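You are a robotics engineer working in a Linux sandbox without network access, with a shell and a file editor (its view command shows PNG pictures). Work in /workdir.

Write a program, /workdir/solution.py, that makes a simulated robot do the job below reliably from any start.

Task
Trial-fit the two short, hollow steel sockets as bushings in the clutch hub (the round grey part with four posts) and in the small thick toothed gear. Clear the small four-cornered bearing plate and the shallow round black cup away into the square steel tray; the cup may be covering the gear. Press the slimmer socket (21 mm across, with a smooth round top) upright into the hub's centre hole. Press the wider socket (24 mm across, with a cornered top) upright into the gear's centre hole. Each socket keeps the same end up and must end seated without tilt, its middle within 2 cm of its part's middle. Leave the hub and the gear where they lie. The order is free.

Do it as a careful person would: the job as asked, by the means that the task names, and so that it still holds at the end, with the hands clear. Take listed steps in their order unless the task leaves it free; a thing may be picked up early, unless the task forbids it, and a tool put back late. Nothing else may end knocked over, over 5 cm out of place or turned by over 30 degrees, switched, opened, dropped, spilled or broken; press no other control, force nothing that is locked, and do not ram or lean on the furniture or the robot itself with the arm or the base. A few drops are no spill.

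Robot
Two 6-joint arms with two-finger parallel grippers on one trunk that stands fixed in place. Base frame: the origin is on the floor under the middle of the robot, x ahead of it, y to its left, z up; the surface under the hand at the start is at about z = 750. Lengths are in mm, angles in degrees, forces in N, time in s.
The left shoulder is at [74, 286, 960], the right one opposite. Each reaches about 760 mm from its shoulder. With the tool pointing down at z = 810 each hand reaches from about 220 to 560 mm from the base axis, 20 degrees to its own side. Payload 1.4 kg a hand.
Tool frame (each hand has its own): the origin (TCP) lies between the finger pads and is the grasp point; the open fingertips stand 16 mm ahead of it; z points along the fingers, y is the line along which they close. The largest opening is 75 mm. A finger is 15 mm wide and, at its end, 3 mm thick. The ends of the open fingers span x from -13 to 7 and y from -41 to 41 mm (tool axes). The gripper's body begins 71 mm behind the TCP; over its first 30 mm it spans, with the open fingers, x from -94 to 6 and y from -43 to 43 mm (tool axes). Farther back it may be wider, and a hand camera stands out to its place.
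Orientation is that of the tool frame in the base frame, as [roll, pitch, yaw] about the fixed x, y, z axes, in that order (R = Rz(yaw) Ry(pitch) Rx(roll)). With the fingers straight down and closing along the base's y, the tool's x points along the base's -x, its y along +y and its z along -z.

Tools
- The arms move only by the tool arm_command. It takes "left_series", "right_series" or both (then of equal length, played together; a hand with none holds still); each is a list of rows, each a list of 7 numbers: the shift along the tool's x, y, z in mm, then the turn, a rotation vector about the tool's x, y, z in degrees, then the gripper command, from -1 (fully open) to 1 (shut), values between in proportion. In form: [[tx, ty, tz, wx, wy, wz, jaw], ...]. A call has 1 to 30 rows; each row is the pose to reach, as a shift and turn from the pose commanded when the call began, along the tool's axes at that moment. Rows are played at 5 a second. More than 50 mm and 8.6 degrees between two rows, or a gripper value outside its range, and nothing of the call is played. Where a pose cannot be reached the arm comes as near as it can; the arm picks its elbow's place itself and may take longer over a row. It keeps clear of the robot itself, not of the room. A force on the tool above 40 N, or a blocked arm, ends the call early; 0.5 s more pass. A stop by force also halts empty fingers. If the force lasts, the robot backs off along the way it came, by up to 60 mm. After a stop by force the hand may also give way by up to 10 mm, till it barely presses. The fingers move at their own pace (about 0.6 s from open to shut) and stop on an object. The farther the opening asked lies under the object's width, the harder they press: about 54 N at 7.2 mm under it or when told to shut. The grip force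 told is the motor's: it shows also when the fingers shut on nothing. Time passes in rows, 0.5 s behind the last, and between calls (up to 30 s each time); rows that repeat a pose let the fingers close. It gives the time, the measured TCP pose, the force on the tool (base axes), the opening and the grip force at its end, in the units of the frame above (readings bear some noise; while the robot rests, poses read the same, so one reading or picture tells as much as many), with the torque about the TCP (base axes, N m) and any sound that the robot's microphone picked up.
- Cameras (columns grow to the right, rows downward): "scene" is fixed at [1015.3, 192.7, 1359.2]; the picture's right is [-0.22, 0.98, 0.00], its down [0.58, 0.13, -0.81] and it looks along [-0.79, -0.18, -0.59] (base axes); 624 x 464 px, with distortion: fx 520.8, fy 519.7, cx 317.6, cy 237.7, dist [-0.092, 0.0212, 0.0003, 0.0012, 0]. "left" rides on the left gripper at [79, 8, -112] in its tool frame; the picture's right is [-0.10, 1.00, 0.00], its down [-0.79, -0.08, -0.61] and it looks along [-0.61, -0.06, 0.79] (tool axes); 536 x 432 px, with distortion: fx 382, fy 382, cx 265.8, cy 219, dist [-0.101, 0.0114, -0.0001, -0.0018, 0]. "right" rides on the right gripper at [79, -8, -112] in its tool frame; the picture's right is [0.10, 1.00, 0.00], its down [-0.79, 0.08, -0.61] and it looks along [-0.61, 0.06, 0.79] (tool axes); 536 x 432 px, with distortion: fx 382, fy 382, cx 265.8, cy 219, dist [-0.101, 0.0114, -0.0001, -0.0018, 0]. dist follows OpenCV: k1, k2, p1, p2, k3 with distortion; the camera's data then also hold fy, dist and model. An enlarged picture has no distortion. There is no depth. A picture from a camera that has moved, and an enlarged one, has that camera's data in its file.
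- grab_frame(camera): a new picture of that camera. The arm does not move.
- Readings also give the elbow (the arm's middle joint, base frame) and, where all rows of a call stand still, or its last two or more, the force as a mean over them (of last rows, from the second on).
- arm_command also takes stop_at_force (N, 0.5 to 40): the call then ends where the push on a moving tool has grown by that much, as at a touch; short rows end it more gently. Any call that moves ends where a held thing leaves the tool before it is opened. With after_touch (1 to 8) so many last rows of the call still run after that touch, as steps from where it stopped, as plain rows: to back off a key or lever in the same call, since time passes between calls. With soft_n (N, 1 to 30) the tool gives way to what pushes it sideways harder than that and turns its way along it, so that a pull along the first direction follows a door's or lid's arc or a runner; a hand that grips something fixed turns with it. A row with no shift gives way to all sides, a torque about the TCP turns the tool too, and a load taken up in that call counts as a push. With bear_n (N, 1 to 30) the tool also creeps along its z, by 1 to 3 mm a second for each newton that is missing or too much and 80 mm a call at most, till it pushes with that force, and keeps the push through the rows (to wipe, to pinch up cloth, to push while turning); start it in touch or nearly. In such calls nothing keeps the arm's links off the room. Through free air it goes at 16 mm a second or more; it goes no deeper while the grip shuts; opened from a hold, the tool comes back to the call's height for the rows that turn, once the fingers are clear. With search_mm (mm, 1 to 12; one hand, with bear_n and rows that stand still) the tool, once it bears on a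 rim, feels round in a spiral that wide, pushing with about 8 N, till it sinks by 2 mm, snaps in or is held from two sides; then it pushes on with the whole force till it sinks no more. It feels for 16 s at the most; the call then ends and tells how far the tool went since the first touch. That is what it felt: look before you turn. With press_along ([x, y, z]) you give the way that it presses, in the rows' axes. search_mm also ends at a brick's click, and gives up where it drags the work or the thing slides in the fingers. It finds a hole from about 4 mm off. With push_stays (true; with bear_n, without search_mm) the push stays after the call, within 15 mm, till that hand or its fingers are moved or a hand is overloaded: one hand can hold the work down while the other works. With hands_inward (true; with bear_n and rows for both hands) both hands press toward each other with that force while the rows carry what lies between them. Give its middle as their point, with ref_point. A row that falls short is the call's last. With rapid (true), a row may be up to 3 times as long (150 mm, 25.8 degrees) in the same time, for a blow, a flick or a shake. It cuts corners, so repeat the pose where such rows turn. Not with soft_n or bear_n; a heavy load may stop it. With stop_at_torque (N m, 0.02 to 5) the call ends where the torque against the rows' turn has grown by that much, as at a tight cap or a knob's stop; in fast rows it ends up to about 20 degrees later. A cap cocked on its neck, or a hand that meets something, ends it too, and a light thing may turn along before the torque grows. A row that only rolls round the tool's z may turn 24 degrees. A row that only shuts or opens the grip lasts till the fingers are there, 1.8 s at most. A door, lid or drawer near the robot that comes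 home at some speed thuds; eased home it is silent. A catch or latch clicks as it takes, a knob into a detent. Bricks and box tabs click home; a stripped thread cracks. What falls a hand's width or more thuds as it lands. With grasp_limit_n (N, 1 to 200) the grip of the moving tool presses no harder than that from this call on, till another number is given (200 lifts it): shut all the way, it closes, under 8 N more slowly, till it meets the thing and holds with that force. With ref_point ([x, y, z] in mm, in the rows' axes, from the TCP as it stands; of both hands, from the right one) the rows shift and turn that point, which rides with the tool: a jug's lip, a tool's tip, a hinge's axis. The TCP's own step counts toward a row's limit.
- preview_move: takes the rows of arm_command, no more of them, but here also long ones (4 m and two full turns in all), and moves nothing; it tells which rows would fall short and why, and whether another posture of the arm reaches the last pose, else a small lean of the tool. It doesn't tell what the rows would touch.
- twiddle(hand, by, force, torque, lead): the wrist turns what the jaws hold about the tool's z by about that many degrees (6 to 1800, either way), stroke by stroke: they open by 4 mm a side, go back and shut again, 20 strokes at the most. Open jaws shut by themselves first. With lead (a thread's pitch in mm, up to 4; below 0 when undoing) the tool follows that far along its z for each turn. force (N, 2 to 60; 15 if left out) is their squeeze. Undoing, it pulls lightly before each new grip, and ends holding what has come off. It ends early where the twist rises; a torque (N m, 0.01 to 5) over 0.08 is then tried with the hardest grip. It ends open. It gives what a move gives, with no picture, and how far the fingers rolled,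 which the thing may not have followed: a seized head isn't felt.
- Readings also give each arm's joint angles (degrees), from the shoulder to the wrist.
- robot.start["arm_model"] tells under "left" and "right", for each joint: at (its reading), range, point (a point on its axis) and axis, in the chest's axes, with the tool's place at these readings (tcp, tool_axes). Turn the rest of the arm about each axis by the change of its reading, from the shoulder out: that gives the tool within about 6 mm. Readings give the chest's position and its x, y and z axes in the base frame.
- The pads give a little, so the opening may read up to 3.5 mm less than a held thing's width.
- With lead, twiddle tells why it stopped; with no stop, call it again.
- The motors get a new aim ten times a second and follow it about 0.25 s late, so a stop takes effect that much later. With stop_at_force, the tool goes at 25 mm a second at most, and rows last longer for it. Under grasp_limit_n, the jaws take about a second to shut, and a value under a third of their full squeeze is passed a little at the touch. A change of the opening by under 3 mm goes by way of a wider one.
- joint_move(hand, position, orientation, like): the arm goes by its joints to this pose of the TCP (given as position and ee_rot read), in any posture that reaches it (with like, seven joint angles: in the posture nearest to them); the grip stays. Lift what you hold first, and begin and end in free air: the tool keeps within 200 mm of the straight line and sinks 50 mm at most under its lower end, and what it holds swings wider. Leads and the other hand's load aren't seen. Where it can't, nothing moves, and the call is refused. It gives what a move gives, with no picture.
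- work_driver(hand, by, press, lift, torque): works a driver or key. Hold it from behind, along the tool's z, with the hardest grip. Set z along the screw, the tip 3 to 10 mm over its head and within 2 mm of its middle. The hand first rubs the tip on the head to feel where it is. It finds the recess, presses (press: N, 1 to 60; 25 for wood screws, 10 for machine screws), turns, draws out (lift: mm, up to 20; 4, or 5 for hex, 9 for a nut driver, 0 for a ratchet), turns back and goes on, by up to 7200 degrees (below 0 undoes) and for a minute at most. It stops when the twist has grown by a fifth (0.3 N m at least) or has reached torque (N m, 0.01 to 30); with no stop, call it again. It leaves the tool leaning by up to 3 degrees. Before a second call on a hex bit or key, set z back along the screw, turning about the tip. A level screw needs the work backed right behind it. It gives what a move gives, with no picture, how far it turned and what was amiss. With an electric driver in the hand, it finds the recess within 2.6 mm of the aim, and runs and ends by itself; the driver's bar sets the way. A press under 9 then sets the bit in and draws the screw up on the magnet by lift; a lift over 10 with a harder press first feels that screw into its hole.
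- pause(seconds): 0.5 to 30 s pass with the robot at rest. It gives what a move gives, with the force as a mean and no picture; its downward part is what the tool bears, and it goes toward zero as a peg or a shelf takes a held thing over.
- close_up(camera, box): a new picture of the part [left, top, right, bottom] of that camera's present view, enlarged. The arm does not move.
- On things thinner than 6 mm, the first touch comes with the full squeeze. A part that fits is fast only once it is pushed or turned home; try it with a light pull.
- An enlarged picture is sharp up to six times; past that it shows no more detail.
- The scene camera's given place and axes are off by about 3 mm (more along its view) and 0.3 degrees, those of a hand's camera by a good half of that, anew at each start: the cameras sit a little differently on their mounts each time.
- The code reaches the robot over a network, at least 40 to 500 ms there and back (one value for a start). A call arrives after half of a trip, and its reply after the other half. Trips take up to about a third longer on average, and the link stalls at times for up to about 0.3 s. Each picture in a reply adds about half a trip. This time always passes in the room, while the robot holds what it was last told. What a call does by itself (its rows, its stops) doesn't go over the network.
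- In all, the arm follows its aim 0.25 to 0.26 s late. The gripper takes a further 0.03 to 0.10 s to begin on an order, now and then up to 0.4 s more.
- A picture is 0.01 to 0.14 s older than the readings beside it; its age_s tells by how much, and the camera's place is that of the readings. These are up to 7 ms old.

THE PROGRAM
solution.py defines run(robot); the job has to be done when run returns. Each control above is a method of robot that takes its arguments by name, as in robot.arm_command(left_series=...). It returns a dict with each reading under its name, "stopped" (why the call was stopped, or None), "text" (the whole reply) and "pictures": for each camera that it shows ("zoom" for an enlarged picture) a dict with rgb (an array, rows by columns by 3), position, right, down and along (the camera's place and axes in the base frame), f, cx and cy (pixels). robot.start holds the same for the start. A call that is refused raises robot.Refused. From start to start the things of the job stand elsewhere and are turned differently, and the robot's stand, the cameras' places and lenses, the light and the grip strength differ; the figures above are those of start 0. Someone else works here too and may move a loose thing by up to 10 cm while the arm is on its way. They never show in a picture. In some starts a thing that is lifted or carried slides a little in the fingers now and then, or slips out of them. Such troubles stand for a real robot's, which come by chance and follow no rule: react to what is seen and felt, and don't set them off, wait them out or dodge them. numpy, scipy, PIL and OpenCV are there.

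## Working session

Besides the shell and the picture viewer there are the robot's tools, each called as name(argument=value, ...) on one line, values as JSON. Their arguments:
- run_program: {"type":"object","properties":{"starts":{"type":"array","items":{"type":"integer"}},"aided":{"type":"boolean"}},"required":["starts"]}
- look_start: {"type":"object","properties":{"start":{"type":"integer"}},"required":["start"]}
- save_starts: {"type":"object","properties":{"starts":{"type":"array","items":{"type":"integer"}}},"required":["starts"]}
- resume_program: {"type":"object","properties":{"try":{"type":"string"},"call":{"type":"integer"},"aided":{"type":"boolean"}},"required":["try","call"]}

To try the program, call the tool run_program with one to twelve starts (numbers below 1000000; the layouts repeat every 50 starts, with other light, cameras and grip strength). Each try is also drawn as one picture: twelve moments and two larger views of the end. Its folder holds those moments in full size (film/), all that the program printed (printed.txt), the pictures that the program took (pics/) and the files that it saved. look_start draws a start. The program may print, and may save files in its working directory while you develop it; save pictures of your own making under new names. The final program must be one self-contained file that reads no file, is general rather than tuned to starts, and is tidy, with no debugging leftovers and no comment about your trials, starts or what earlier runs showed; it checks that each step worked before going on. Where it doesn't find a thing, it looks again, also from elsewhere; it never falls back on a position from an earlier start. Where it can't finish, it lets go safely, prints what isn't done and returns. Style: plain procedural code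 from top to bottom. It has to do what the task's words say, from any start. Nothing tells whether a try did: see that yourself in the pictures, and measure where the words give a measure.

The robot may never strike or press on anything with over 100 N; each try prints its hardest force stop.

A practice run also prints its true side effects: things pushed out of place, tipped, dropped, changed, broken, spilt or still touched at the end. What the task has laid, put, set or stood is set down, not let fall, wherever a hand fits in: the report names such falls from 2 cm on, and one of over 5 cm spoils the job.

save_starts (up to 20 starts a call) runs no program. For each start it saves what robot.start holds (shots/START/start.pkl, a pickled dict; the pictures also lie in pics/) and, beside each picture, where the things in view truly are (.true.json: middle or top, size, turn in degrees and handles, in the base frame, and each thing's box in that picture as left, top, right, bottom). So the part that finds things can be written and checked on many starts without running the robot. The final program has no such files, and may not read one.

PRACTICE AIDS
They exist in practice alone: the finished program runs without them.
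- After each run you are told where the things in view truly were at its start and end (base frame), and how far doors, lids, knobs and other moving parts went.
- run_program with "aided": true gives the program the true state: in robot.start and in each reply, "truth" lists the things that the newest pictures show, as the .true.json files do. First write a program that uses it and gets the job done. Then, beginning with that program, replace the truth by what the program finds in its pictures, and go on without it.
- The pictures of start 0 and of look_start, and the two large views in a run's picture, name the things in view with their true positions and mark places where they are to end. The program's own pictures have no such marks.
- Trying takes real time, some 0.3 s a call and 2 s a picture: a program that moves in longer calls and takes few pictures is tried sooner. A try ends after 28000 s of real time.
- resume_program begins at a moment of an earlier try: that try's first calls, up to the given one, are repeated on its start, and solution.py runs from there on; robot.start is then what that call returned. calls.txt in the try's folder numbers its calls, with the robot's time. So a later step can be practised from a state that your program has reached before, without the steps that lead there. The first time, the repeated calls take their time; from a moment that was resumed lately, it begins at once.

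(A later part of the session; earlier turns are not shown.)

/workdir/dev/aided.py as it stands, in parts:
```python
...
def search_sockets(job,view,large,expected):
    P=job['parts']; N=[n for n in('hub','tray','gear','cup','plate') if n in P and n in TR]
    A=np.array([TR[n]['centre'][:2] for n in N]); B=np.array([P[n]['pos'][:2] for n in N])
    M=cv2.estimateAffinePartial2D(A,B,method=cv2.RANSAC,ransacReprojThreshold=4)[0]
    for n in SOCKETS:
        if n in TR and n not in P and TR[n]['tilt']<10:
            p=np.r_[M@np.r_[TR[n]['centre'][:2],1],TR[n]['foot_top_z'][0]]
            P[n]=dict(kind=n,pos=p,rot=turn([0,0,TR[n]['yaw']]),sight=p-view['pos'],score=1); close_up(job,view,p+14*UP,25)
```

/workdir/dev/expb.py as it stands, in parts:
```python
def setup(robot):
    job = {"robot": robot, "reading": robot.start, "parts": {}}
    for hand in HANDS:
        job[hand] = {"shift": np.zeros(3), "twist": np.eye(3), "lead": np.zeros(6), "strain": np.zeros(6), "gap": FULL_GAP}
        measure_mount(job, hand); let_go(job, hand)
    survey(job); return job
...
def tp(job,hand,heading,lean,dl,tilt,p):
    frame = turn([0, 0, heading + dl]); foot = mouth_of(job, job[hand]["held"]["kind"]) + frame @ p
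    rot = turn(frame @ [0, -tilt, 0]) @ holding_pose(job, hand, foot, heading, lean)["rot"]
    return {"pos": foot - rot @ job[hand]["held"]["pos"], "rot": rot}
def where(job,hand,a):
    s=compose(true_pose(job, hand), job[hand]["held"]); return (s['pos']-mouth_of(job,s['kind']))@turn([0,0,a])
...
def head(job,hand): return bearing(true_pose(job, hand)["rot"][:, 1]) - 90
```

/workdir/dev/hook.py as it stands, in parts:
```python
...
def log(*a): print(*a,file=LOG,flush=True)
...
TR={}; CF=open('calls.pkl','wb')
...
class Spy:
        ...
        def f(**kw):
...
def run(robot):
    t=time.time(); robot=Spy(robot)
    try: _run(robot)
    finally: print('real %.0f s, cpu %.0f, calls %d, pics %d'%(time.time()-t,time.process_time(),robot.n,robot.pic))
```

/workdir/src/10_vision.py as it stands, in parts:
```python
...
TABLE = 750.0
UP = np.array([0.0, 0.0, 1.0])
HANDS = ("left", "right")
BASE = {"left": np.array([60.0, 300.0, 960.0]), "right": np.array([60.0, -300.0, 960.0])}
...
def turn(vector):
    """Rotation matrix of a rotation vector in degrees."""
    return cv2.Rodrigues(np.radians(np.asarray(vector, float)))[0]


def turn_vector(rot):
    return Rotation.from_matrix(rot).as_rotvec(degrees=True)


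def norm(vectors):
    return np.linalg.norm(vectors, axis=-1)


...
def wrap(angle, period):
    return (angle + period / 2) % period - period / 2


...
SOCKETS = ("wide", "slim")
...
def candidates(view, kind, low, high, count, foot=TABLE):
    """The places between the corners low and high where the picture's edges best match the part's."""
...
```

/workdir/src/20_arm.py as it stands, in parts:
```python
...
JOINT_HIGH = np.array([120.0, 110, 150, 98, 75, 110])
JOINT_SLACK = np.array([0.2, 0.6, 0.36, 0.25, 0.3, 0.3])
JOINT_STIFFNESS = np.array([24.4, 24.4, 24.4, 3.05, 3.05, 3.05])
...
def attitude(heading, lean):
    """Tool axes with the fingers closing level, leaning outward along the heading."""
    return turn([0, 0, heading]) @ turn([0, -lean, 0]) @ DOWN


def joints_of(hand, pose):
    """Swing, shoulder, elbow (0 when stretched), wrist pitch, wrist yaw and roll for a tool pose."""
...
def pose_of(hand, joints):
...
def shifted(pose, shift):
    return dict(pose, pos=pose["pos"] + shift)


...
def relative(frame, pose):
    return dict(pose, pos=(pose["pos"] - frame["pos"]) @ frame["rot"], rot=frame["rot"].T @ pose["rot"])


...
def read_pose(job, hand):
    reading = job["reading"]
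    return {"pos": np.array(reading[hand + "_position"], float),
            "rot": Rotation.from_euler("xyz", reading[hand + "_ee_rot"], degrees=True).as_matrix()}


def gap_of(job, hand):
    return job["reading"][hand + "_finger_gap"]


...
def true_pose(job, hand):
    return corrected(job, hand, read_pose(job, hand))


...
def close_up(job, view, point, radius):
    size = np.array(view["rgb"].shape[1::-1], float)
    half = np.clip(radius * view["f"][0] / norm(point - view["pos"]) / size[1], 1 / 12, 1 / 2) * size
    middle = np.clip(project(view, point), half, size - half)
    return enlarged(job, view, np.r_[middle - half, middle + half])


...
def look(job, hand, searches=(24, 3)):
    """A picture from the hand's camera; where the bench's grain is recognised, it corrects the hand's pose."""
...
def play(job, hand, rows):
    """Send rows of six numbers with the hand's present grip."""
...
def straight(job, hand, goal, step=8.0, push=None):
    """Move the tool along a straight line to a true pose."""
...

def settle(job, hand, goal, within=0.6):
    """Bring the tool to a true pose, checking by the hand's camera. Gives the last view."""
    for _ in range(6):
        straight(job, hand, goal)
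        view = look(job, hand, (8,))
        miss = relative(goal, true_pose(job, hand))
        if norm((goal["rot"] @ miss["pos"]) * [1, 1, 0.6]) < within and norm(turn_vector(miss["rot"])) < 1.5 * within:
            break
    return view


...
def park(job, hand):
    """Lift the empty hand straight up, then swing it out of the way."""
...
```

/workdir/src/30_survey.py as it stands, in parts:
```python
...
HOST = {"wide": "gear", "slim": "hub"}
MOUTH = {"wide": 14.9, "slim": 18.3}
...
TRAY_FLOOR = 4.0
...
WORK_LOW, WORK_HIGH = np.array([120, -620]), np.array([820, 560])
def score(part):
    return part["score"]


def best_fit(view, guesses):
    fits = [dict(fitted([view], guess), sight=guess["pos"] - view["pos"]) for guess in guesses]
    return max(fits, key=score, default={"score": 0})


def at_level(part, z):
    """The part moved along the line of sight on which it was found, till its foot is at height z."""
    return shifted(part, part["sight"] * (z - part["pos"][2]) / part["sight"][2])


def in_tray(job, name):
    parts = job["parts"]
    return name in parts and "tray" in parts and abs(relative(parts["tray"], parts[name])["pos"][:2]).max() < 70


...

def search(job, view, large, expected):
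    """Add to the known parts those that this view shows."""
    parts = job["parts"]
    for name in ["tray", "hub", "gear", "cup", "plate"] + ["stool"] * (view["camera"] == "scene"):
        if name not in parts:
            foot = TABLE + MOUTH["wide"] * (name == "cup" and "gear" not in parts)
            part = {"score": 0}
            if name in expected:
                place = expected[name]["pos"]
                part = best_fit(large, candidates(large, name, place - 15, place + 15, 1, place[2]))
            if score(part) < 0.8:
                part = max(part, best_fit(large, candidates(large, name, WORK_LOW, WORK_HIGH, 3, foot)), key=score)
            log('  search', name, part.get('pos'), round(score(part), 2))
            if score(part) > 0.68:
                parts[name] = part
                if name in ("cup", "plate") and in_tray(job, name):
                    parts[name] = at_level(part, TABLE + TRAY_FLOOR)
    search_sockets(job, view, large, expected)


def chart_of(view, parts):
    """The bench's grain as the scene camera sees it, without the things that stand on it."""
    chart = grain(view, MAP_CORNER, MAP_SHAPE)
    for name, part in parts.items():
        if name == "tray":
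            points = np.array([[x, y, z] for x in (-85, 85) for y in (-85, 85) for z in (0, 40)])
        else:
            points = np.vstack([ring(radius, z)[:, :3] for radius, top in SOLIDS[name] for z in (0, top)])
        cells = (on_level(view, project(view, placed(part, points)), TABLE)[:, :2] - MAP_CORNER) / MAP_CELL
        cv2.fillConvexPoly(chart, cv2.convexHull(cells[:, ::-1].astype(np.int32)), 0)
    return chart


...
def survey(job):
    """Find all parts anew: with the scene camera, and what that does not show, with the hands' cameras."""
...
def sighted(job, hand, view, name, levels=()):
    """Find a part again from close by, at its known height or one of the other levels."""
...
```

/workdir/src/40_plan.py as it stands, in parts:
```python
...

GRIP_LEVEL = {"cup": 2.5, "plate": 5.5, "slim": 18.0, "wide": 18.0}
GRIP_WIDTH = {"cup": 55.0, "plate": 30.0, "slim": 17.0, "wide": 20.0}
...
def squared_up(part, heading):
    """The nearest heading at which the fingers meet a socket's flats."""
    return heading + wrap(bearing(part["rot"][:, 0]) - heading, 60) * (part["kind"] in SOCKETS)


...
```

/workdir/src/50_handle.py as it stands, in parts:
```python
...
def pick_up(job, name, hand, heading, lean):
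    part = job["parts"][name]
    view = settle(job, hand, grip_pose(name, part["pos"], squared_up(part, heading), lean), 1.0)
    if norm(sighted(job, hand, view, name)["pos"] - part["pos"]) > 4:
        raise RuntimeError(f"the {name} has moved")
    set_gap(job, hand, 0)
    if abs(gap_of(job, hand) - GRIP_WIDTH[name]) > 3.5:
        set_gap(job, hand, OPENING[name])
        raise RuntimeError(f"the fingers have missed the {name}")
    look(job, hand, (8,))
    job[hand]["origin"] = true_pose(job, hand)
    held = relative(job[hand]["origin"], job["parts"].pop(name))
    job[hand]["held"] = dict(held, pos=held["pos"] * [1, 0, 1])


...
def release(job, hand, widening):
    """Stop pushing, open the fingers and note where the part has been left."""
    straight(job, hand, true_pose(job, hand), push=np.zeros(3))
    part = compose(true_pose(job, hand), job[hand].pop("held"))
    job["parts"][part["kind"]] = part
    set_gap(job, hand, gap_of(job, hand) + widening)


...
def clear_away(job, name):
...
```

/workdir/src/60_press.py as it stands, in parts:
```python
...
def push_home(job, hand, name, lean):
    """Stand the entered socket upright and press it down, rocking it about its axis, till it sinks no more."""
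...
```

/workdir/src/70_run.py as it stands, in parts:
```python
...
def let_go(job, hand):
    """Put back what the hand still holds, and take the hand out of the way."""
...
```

```bash
cd /workdir && python - <<'EOF'
s=open('src/20_arm.py').read()
s=s.replace("JOINT_SLACK = np.array([0.2, 0.6, 0.36, 0.25, 0.3, 0.3])","JOINT_SLACK = np.array([0.14, 0.6, 0.22, 0.17, 0.17, 0.2])")
s=s.replace("def settle(job, hand, goal, within=0.6):","def settle(job, hand, goal, within):").replace("[1, 1, 0.6]) < within","[1, 1, 0.7]) < within")
open('src/20_arm.py','w').write(s)
s=open('src/40_plan.py').read()
s=s.replace('"cup": 2.5','"cup": 4.5')
open('src/40_plan.py','w').write(s)
s=open('src/50_handle.py').read()
s=s.replace('squared_up(part, heading), lean), 1.0)','squared_up(part, heading), lean), 1.7)')
open('src/50_handle.py','w').write(s)
s=open('src/30_survey.py').read()
a=s.index('def search(job'); b=s.index('def chart_of')
s=s[:a]+'''def find(view, name, foot, expected, apart=None):
    """The best fit of a part in the view: where it is expected, else anywhere. apart is a place that is taken."""
    areas = [(expected[name]["pos"] - 15, expected[name]["pos"] + 15, 1)] if name in expected else []
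    best = {"score": 0}
    for low, high, count in areas + [(WORK_LOW, WORK_HIGH, 6)]:
        if score(best) < 0.8:
            guesses = [guess for guess in candidates(view, name, low, high, count, foot)
                       if apart is None or norm((guess["pos"] - apart)[:2]) > 25]
            best = max(best, best_fit(view, guesses), key=score)
    log('  search', name, best.get('pos'), round(score(best), 2))
    return best


def search(job, view, large, expected):
    """Add to the known parts those that this view shows."""
    parts = job["parts"]
    for name in ["tray", "hub", "cup", "gear", "plate"] + ["stool"] * (view["camera"] == "scene"):
        if name not in parts:
            apart = parts["cup"]["pos"] if name == "gear" and "cup" in parts else None
            part = find(large, name, TABLE + 8 * (name == "cup"), expected, apart)
            if score(part) > 0.68:
                parts[name] = part
    for name in ("cup", "plate"):
        if name in parts:
            covering = name == "cup" and "gear" not in parts
            parts[name] = at_level(parts[name], TABLE + (TRAY_FLOOR if in_tray(job, name) else MOUTH["wide"] * covering))
    search_sockets(job, view, large, expected)


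'''+s[b:]
open('src/30_survey.py','w').write(s)
s=open('dev/aided.py').read()
s=s.replace("P[n]=dict(kind=n,pos=p,rot=turn([0,0,TR[n]['yaw']]),sight=p-view['pos'],score=1); close_up(job,view,p+14*UP,25)",
"z=close_up(job,view,p+14*UP,25); P[n]=best_fit(z,[dict(kind=n,pos=p+[a,b,0],rot=turn([0,0,TR[n]['yaw']])) for a in(-2,0,2) for b in(-2,0,2)]+candidates(z,n,p-9,p+9,3,p[2])); log('  search',n,P[n]['pos'],round(P[n]['score'],2))")
open('dev/aided.py','w').write(s)
EOF
cat >> dev/expb.py <<'EOF'
def retry(job,f,*a):
    for k in range(4):
        try: return f(job,*a)
        except RuntimeError as e:
            log('TROUBLE',e)
            for h in HANDS: let_go(job,h)
            survey(job)
def uncover(job):
    g=dict(job['parts']['cup'],kind='gear'); g['pos']=np.r_[g['pos'][:2],750]
    clear_away(job,'cup'); job['parts']['gear']=g
    for h in HANDS: let_go(job,h)
EOF
cat > dev/exp7.py <<'EOF'
def postest(job,h):
    rng=np.random.default_rng(0); S=np.array([0.2,0.7,0.4,0.25,0.25,0.25]); K=np.array([0.14,0.65,0.22,0.17,0.17,0.2])
    for r,lean in((590,30),(430,12)):
        g=dict(pos=BASE[h]*[1,1,0]+turn([0,0,25])@[r,0,0]+[0,0,860],rot=attitude(25,lean))
        job['reading']=job['robot'].joint_move(hand=h,position=g['pos'].tolist(),orientation=Rotation.from_matrix(g['rot']).as_euler('xyz',degrees=True).tolist()); cmd=g
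        for mode in('k2','k5','knock','dith','dith2','loop'):
            E=[]
            for t in range(16):
                q0=joints_of(h,read_pose(job,h)); goal=shifted(g,rng.normal(0,1.8,3)); q=joints_of(h,goal); d=np.clip((q-q0)/0.1,-1,1)
                if mode=='k2': Q=[(q+q0)/2+K*d,q+K*d]
                if mode=='k5': Q=[q0+(q-q0)*s+K*d*s for s in(0.4,0.65,0.83,0.95,1)]
                if mode=='knock': Q=[q+S*1.3*d,q+S*1.3*d,q+K*d*0.5]
                if mode=='dith': Q=[q+S*a for a in(-2.2,1.9,-1.65,1.45,-1.25,1.1,-0.9,0.7,0)]
                if mode=='dith2': Q=[q+S*a for a in(-3,2.7,-2.4,2.2,-2,1.8,-1.6,1.4,-1.2,1,-0.8,0.5,0)]
                if mode=='loop':
                    B=np.array([0.8,-1.3,-1.3,1.6,-2,2]); Q=[q+B*a+np.sign(B)*K*b for a,b in((0.6,1),(1,1),(1,0),(0.7,-1),(0.42,-1),(0.2,-1),(0.06,-1),(0,-1))]
                P=[pose_of(h,x) for x in Q]; play(job,h,[np.r_[s['pos'],turn_vector(s['rot'])] for s in(relative(cmd,p) for p in P)]); cmd=P[-1]
                E.append((read_pose(job,h)['pos']-goal['pos'])@turn([0,0,25]))
            log('P',r,mode,np.mean(E[1:],0),np.std(E[1:],0))
    park(job,h)
def _run(robot):
    job=setup(robot); postest(job,'right'); retry(job,uncover); T=6; N=18
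    for name in SOCKETS:
        hand,h0,lean=retry(job,fetch,name); host=HOST[name]; home=job['parts'][host]['pos']
        c=wrap(TR[name]['yaw']-head(job,hand),90); log('X ==',name,hand,'lean',lean,'corner',round(c,1),'gap',gap_of(job,hand)); c=30*round(c/30)
        for dc,s in ([(0,1),(0,-1),(30,1),(-30,1),(30,-1),(-30,-1),(0,1),(0,-1)] if name=='wide' else [(0,1),(0,-1),(0,1)]):
            dl=wrap(c+dc-s*25,90); pd=dl-20*s; hd=h0-s*27+np.random.uniform(-10,10)
            P=lambda t,d,z:tp(job,hand,hd,lean,dl,t,turn([0,0,pd-dl])@[d,0,z]); W=lambda:where(job,hand,hd+pd); out=[]
            straight(job,hand,P(T,3.5,7)); v=look(job,hand,(8,)); old=job['parts'][host]['pos']; sighted(job,hand,v,host)
            for k in range(4):
                straight(job,hand,P(T,3.5,-3),2); look(job,hand,(8,))
                if norm(W()[:2]-[3.5,0])<1.3 and W()[2]<0.3: break
            out.append(W()); straight(job,hand,P(T,-1.5,-1),1,push=np.zeros(3)); look(job,hand,(8,)); out.append(W()); Z=[]; y0=wrap(TR[name]['yaw']-TR[host]['yaw'],45)
            for i in range(22):
                straight(job,hand,P(T,0,-0.5),1,push=turn([0,0,hd+pd])@[-0.1*N,0,-N])
                if i<2: look(job,hand,(8,))
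                if i==1: out.append(W())
                Z.append(W()[2]); hd+=3*s
                if i>2 and Z[-1]<Z[-3]-1.0: break
            hd-=3*s; look(job,hand,(8,)); out.append(W())
            log('X dc%d s%d mv%.1f k%d yaw %d>%d'%(dc,s,norm(job['parts'][host]['pos']-old),k,y0,wrap(TR[name]['yaw']-TR[host]['yaw'],45)),*out,TR[name]['centre'][2],' '.join('%d'%round(-10*z) for z in Z))
            if name=='slim' and i<21:
                log('X home',push_home(job,hand,name,lean),TR[name]['centre'][2]); release(job,hand,7); break
            w=W(); straight(job,hand,true_pose(job,hand),push=np.zeros(3)); look(job,hand,(8,)); straight(job,hand,shifted(true_pose(job,hand),(9-w[2])*UP),2)
            job['parts'][host]=shifted(job['parts'][host],turn([0,0,hd+pd])@w*[1,1,0])
            for k in range(6):
                if TR[host]['foot_top_z'][0]>751 or TR[host]['tilt']>1: log('X stuck'); straight(job,hand,P(10*(-1)**k,0,8),2)
        let_go(job,hand)
EOF
sed -i 's/^    try: _run(robot)$/    try: _run(robot)\n    except Exception as e:\n        import traceback; log(traceback.format_exc()); print("CRASH",repr(e))/' dev/hook.py
./build.sh dev/aided.py dev/expb.py dev/exp7.py
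```

```text
(no output)
```

run_program(starts=[1,2,4,12], aided=true)

```text
start 1: the program ran to its end; ended at 136 s after 92 calls; force stops 0; side effects: none; picture: runs/023_start1/film.png
truly, at the start (base frame, mm): clutch lifter plate middle [650.0, 69.0, 756.0], turned -90.0 degrees; steel soaking tray middle [408.0, 279.0, 770.0], turned -124.0 degrees; socket middle [464.0, 134.0, 764.0], turned 44.0 degrees; clutch hub middle [560.0, 80.0, 766.0], turned -90.0 degrees; oil spinner cup middle [460.0, -60.0, 772.0], turned -90.0 degrees; socket middle [364.0, -118.0, 764.0], turned -124.0 degrees; primary drive gear middle [460.0, -60.0, 757.0], turned -90.0 degrees; wire brush middle [365.0, -420.0, 770.0], turned 88.0 degrees; blue plastic scraper middle [474.0, -394.0, 761.0], turned 85.0 degrees
truly, at the end (base frame, mm): clutch lifter plate middle [650.0, 69.0, 756.0], turned -90.0 degrees; steel soaking tray middle [408.0, 279.0, 770.0], turned -124.0 degrees; socket middle [464.0, 134.0, 764.0], turned 44.0 degrees; clutch hub middle [560.0, 80.0, 766.0], turned -90.0 degrees; oil spinner cup middle [460.0, -60.0, 772.0], turned -90.0 degrees; socket middle [364.0, -118.0, 764.0], turned -124.0 degrees; primary drive gear middle [460.0, -60.0, 757.0], turned -90.0 degrees; used clutch spring middle [688.0, -57.0, 762.0], turned -123.0 degrees; used clutch spring middle [698.0, -41.0, 762.0], turned -123.0 degrees; used clutch spring middle [708.0, -25.0, 762.0], turned -123.0 degrees; used clutch spring middle [740.0, -27.0, 770.0], turned -90.0 degrees; black side panel middle [753.0, -99.0, 762.0], turned -90.0 degrees; clutch flange bolt middle [767.0, -116.0, 757.0], turned 75.0 degrees; clutch flange bolt middle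 [786.0, -79.0, 758.0], turned 56.0 degrees; clutch flange bolt middle [783.0, -105.0, 757.0], turned 64.0 degrees; clutch flange bolt middle [786.0, -93.0, 757.0], turned 61.0 degrees
CRASH Refused('row 2 steps farther than a row can; nothing moved')
real 123 s, cpu 12, calls 91, pics 23

start 2: the program ran to its end; ended at 151 s after 92 calls; force stops 0; side effects: none; picture: runs/023_start2/film.png
truly, at the start (base frame, mm): clutch lifter plate middle [533.0, 164.0, 756.0], turned -109.0 degrees; steel soaking tray middle [355.0, 326.0, 770.0], turned 89.0 degrees; socket middle [266.0, 194.0, 764.0], turned 87.0 degrees; clutch hub middle [342.0, 61.0, 766.0], turned 88.0 degrees; oil spinner cup middle [360.0, -60.0, 772.0], turned -90.0 degrees; socket middle [283.0, -181.0, 764.0], turned 68.0 degrees; primary drive gear middle [360.0, -60.0, 757.0], turned -90.0 degrees; low round stool middle [566.0, 403.0, 833.0], turned -90.0 degrees; small nut middle [604.0, 243.0, 752.0], turned -80.0 degrees; used clutch spring middle [588.0, -57.0, 762.0], turned -123.0 degrees; wire brush middle [265.0, -420.0, 770.0], turned 88.0 degrees; used clutch spring middle [598.0, -41.0, 762.0], turned -123.0 degrees; used clutch spring middle [608.0, -25.0, 762.0], turned -123.0 degrees; socket extension bar middle [644.0, 102.0, 763.0], turned -90.0 degrees; used clutch spring middle [640.0, -27.0, 770.0], turned -90.0 degrees; blue plastic scraper middle [374.0, -394.0, 761.0], turned 85.0 degrees
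truly, at the end (base frame, mm): clutch lifter plate middle [533.0, 164.0, 756.0], turned -109.0 degrees; steel soaking tray middle [355.0, 326.0, 770.0], turned 89.0 degrees; socket middle [266.0, 194.0, 764.0], turned 87.0 degrees; clutch hub middle [342.0, 61.0, 766.0], turned 88.0 degrees; oil spinner cup middle [360.0, -60.0, 772.0], turned -90.0 degrees; socket middle [283.0, -181.0, 764.0], turned 68.0 degrees; primary drive gear middle [360.0, -60.0, 757.0], turned -90.0 degrees; used clutch spring middle [588.0, -57.0, 762.0], turned -123.0 degrees; used clutch spring middle [598.0, -41.0, 762.0], turned -123.0 degrees; used clutch spring middle [608.0, -25.0, 762.0], turned -123.0 degrees; used clutch spring middle [640.0, -27.0, 770.0], turned -90.0 degrees; black side panel middle [653.0, -99.0, 762.0], turned -90.0 degrees; clutch flange bolt middle [667.0, -116.0, 757.0], turned 75.0 degrees; clutch flange bolt middle [686.0, -79.0, 758.0], turned 56.0 degrees; clutch flange bolt middle [686.0, -93.0, 757.0], turned 61.0 degrees; clutch flange bolt middle [683.0, -105.0, 757.0], turned 64.0 degrees
CRASH Refused('row 2 steps farther than a row can; nothing moved')
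real 132 s, cpu 12, calls 91, pics 23

start 4: the program ran to its end; ended at 132 s after 92 calls; force stops 0; side effects: none; picture: runs/023_start4/film.png
truly, at the start (base frame, mm): clutch lifter plate middle [650.0, -31.0, 756.0], turned -90.0 degrees; steel soaking tray middle [424.0, 184.0, 770.0], turned -161.0 degrees; socket middle [472.0, -41.0, 764.0], turned -7.0 degrees; clutch hub middle [560.0, -20.0, 766.0], turned -90.0 degrees; oil spinner cup middle [460.0, -160.0, 772.0], turned -90.0 degrees; socket middle [325.0, -226.0, 764.0], turned -51.0 degrees; primary drive gear middle [460.0, -160.0, 757.0], turned -90.0 degrees; wire brush middle [365.0, -520.0, 770.0], turned 88.0 degrees; used clutch spring middle [688.0, -157.0, 762.0], turned -123.0 degrees
truly, at the end (base frame, mm): clutch lifter plate middle [650.0, -31.0, 756.0], turned -90.0 degrees; steel soaking tray middle [424.0, 184.0, 770.0], turned -161.0 degrees; socket middle [472.0, -41.0, 764.0], turned -7.0 degrees; clutch hub middle [560.0, -20.0, 766.0], turned -90.0 degrees; oil spinner cup middle [460.0, -160.0, 772.0], turned -90.0 degrees; socket middle [325.0, -226.0, 764.0], turned -51.0 degrees; primary drive gear middle [460.0, -160.0, 757.0], turned -90.0 degrees; used clutch spring middle [698.0, -141.0, 762.0], turned -123.0 degrees; used clutch spring middle [708.0, -125.0, 762.0], turned -123.0 degrees; used clutch spring middle [688.0, -157.0, 762.0], turned -123.0 degrees; used clutch spring middle [740.0, -127.0, 770.0], turned -90.0 degrees; socket extension bar middle [744.0, 2.0, 763.0], turned -90.0 degrees; black side panel middle [753.0, -199.0, 762.0], turned -90.0 degrees; short steel bar middle [806.0, -44.0, 755.0], turned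 -90.0 degrees; clutch flange bolt middle [786.0, -179.0, 758.0], turned 56.0 degrees; small nut middle [704.0, 143.0, 752.0], turned -80.0 degrees
CRASH Refused('row 2 steps farther than a row can; nothing moved')
real 120 s, cpu 12, calls 91, pics 23

start 12: the program ran to its end; ended at 127 s after 91 calls; force stops 0; side effects: none; picture: runs/023_start12/film.png
truly, at the start (base frame, mm): clutch lifter plate middle [550.0, 19.0, 756.0], turned -90.0 degrees; steel soaking tray middle [325.0, 243.0, 770.0], turned 33.0 degrees; socket middle [289.0, 21.0, 764.0], turned 112.0 degrees; clutch hub middle [395.0, 26.0, 766.0], turned 100.0 degrees; oil spinner cup middle [360.0, -110.0, 772.0], turned -90.0 degrees; socket middle [273.0, -223.0, 764.0], turned 147.0 degrees; primary drive gear middle [360.0, -110.0, 757.0], turned -90.0 degrees; wire brush middle [265.0, -470.0, 770.0], turned 88.0 degrees; used clutch spring middle [588.0, -107.0, 762.0], turned -123.0 degrees; low round stool middle [566.0, 353.0, 833.0], turned -90.0 degrees; used clutch spring middle [598.0, -91.0, 762.0], turned -123.0 degrees; small nut middle [604.0, 193.0, 752.0], turned -80.0 degrees; used clutch spring middle [608.0, -75.0, 762.0], turned -123.0 degrees; blue plastic scraper middle [374.0, -444.0, 761.0], turned 85.0 degrees; used clutch spring middle [640.0, -77.0, 770.0], turned -90.0 degrees; black side panel middle [653.0, -149.0, 762.0], turned -90.0 degrees
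truly, at the end (base frame, mm): clutch lifter plate middle [550.0, 19.0, 756.0], turned -90.0 degrees; steel soaking tray middle [325.0, 243.0, 770.0], turned 33.0 degrees; socket middle [289.0, 21.0, 764.0], turned 112.0 degrees; clutch hub middle [395.0, 26.0, 766.0], turned 100.0 degrees; oil spinner cup middle [360.0, -110.0, 772.0], turned -90.0 degrees; socket middle [273.0, -223.0, 764.0], turned 147.0 degrees; primary drive gear middle [360.0, -110.0, 757.0], turned -90.0 degrees; used clutch spring middle [608.0, -75.0, 762.0], turned -123.0 degrees; used clutch spring middle [598.0, -91.0, 762.0], turned -123.0 degrees; used clutch spring middle [640.0, -77.0, 770.0], turned -90.0 degrees; used clutch spring middle [588.0, -107.0, 762.0], turned -123.0 degrees; socket extension bar middle [644.0, 52.0, 763.0], turned -90.0 degrees; black side panel middle [653.0, -149.0, 762.0], turned -90.0 degrees; clutch flange bolt middle [686.0, -129.0, 758.0], turned 56.0 degrees; short steel bar middle [706.0, 6.0, 755.0], turned -90.0 degrees; clutch flange bolt middle [686.0, -143.0, 757.0], turned 61.0 degrees
CRASH Refused('row 2 steps farther than a row can; nothing moved')
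real 122 s, cpu 12, calls 90, pics 23
```

```bash
cd /workdir; python - <<'EOF'
import glob,re,numpy as np
np.set_printoptions(precision=1,suppress=True)
D={}
for f in sorted(glob.glob('runs/023_*/log.txt')):
    for l in open(f):
        if l.startswith('P '): w=l.replace('[',' ').replace(']',' ').split(); D.setdefault((w[1],w[2]),[]).append([float(x) for x in w[3:]])
for k,v in D.items(): v=np.array(v); print(k,'bias',abs(v[:,:3]).mean(0),'std',v[:,3:].mean(0),'worst',v[:,3:].max(0))
EOF
for f in runs/023_*; do echo $f; grep '^X\|^TROU' $f/log.txt | sed 's/  */ /g; s/\[ /[/g' | cut -c1-190; done
```

```text
('590', 'k2') bias [0.5 0.5 1.7] std [1.3 0.7 3.5] worst [1.7 0.7 4.1]
('590', 'k5') bias [0.6 0.1 1.9] std [1.  0.7 2.4] worst [1.1 0.8 2.6]
('590', 'knock') bias [0.5 0.2 1. ] std [1.2 0.7 3.6] worst [1.5 0.7 3.9]
('590', 'dith') bias [0.4 0.5 1.1] std [1.2 0.8 3.6] worst [1.5 1.  4.3]
runs/023_start1
runs/023_start12
runs/023_start2
runs/023_start4
```

```bash
cd /workdir && ls -la . src dev && wc -l src/*.py && cat build.sh
```

```text
.:
total 156
drwxr-xr-x 10 agent agent  4096 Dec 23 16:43 .
drwxr-xr-x 22 root  root   4096 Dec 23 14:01 ..
drwxr-xr-x  2 agent agent  4096 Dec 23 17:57 __pycache__
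-rwxr-xr-x  1 agent agent   156 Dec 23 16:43 build.sh
drwxr-xr-x  2 agent agent  4096 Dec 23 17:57 dev
-rw-r--r--  1 agent agent  1714 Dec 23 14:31 kin.py
-rw-r--r--  1 agent agent   222 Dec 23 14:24 mf.py
-rw-r--r--  1 agent agent   557 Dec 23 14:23 mont.py
drwxr-xr-x  2 agent agent  4096 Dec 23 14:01 pics
drwxr-xr-x 33 agent agent  4096 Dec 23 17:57 runs
drwxr-xr-x 42 agent agent  4096 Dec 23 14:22 shots
-rw-r--r--  1 agent agent 60416 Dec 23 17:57 solution.py
drwxr-xr-x  2 agent agent  4096 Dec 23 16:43 src
drwxr-xr-x  3 agent agent  4096 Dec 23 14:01 start0
-rw-r--r--  1 agent agent   724 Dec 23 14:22 summ.py
-rw-r--r--  1 agent agent  1007 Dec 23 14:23 summ2.py
-rw-r--r--  1 agent agent   693 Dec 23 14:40 t1.py
-rw-r--r--  1 agent agent  1602 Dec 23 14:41 t2.py
-rw-r--r--  1 agent agent  1289 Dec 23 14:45 t3.py
-rw-r--r--  1 agent agent   758 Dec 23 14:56 t4.py
-rw-r--r--  1 agent agent  1422 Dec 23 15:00 t5.py
-rw-r--r--  1 agent agent  1253 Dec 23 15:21 t6.py
-rw-r--r--  1 agent agent  1028 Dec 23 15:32 t7.py
-rw-r--r--  1 agent agent  1178 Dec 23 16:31 t8.py
drwxr-xr-x  2 agent agent  4096 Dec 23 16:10 v

dev:
total 88
drwxr-xr-x  2 agent agent 4096 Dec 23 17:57 .
drwxr-xr-x 10 agent agent 4096 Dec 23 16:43 ..
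-rw-r--r--  1 agent agent  598 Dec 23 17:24 a1.py
-rw-r--r--  1 agent agent 1172 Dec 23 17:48 a2.py
-rw-r--r--  1 agent agent  247 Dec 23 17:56 a3.py
-rw-r--r--  1 agent agent  717 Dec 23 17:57 aided.py
-rw-r--r--  1 agent agent  180 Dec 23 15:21 base.py
-rw-r--r--  1 agent agent 1593 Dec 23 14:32 base0.py
-rw-r--r--  1 agent agent 3871 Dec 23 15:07 exp1.py
-rw-r--r--  1 agent agent 1776 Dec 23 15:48 exp2.py
-rw-r--r--  1 agent agent 1187 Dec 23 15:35 exp3.py
-rw-r--r--  1 agent agent 2867 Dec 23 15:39 exp4.py
-rw-r--r--  1 agent agent 3750 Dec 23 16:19 exp5.py
-rw-r--r--  1 agent agent 1914 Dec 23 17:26 exp6.py
-rw-r--r--  1 agent agent 3859 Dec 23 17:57 exp7.py
-rw-r--r--  1 agent agent 1713 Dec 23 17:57 expb.py
-rw-r--r--  1 agent agent 3358 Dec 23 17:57 hook.py
-rw-r--r--  1 agent agent  731 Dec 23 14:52 kin2.py
-rw-r--r--  1 agent agent 1072 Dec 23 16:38 plan_test.py
-rw-r--r--  1 agent agent 2610 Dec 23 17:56 util.py
-rw-r--r--  1 agent agent 4595 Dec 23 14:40 vis0.py

src:
total 72
drwxr-xr-x  2 agent agent  4096 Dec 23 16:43 .
drwxr-xr-x 10 agent agent  4096 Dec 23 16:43 ..
-rw-r--r--  1 agent agent 16258 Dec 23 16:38 10_vision.py
-rw-r--r--  1 agent agent 12371 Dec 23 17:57 20_arm.py
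-rw-r--r--  1 agent agent  5251 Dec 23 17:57 30_survey.py
-rw-r--r--  1 agent agent  4554 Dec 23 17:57 40_plan.py
-rw-r--r--  1 agent agent  6638 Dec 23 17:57 50_handle.py
-rw-r--r--  1 agent agent  3723 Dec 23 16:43 60_press.py
-rw-r--r--  1 agent agent  1974 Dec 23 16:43 70_run.py
  340 src/10_vision.py
  272 src/20_arm.py
  116 src/30_survey.py
   99 src/40_plan.py
  136 src/50_handle.py
   75 src/60_press.py
   54 src/70_run.py
 1092 total
#!/bin/bash
cd /workdir; cat src/*.py dev/hook.py "$@" > solution.py; python -m py_compile solution.py && python -m pyflakes solution.py 2>/dev/null | head
```

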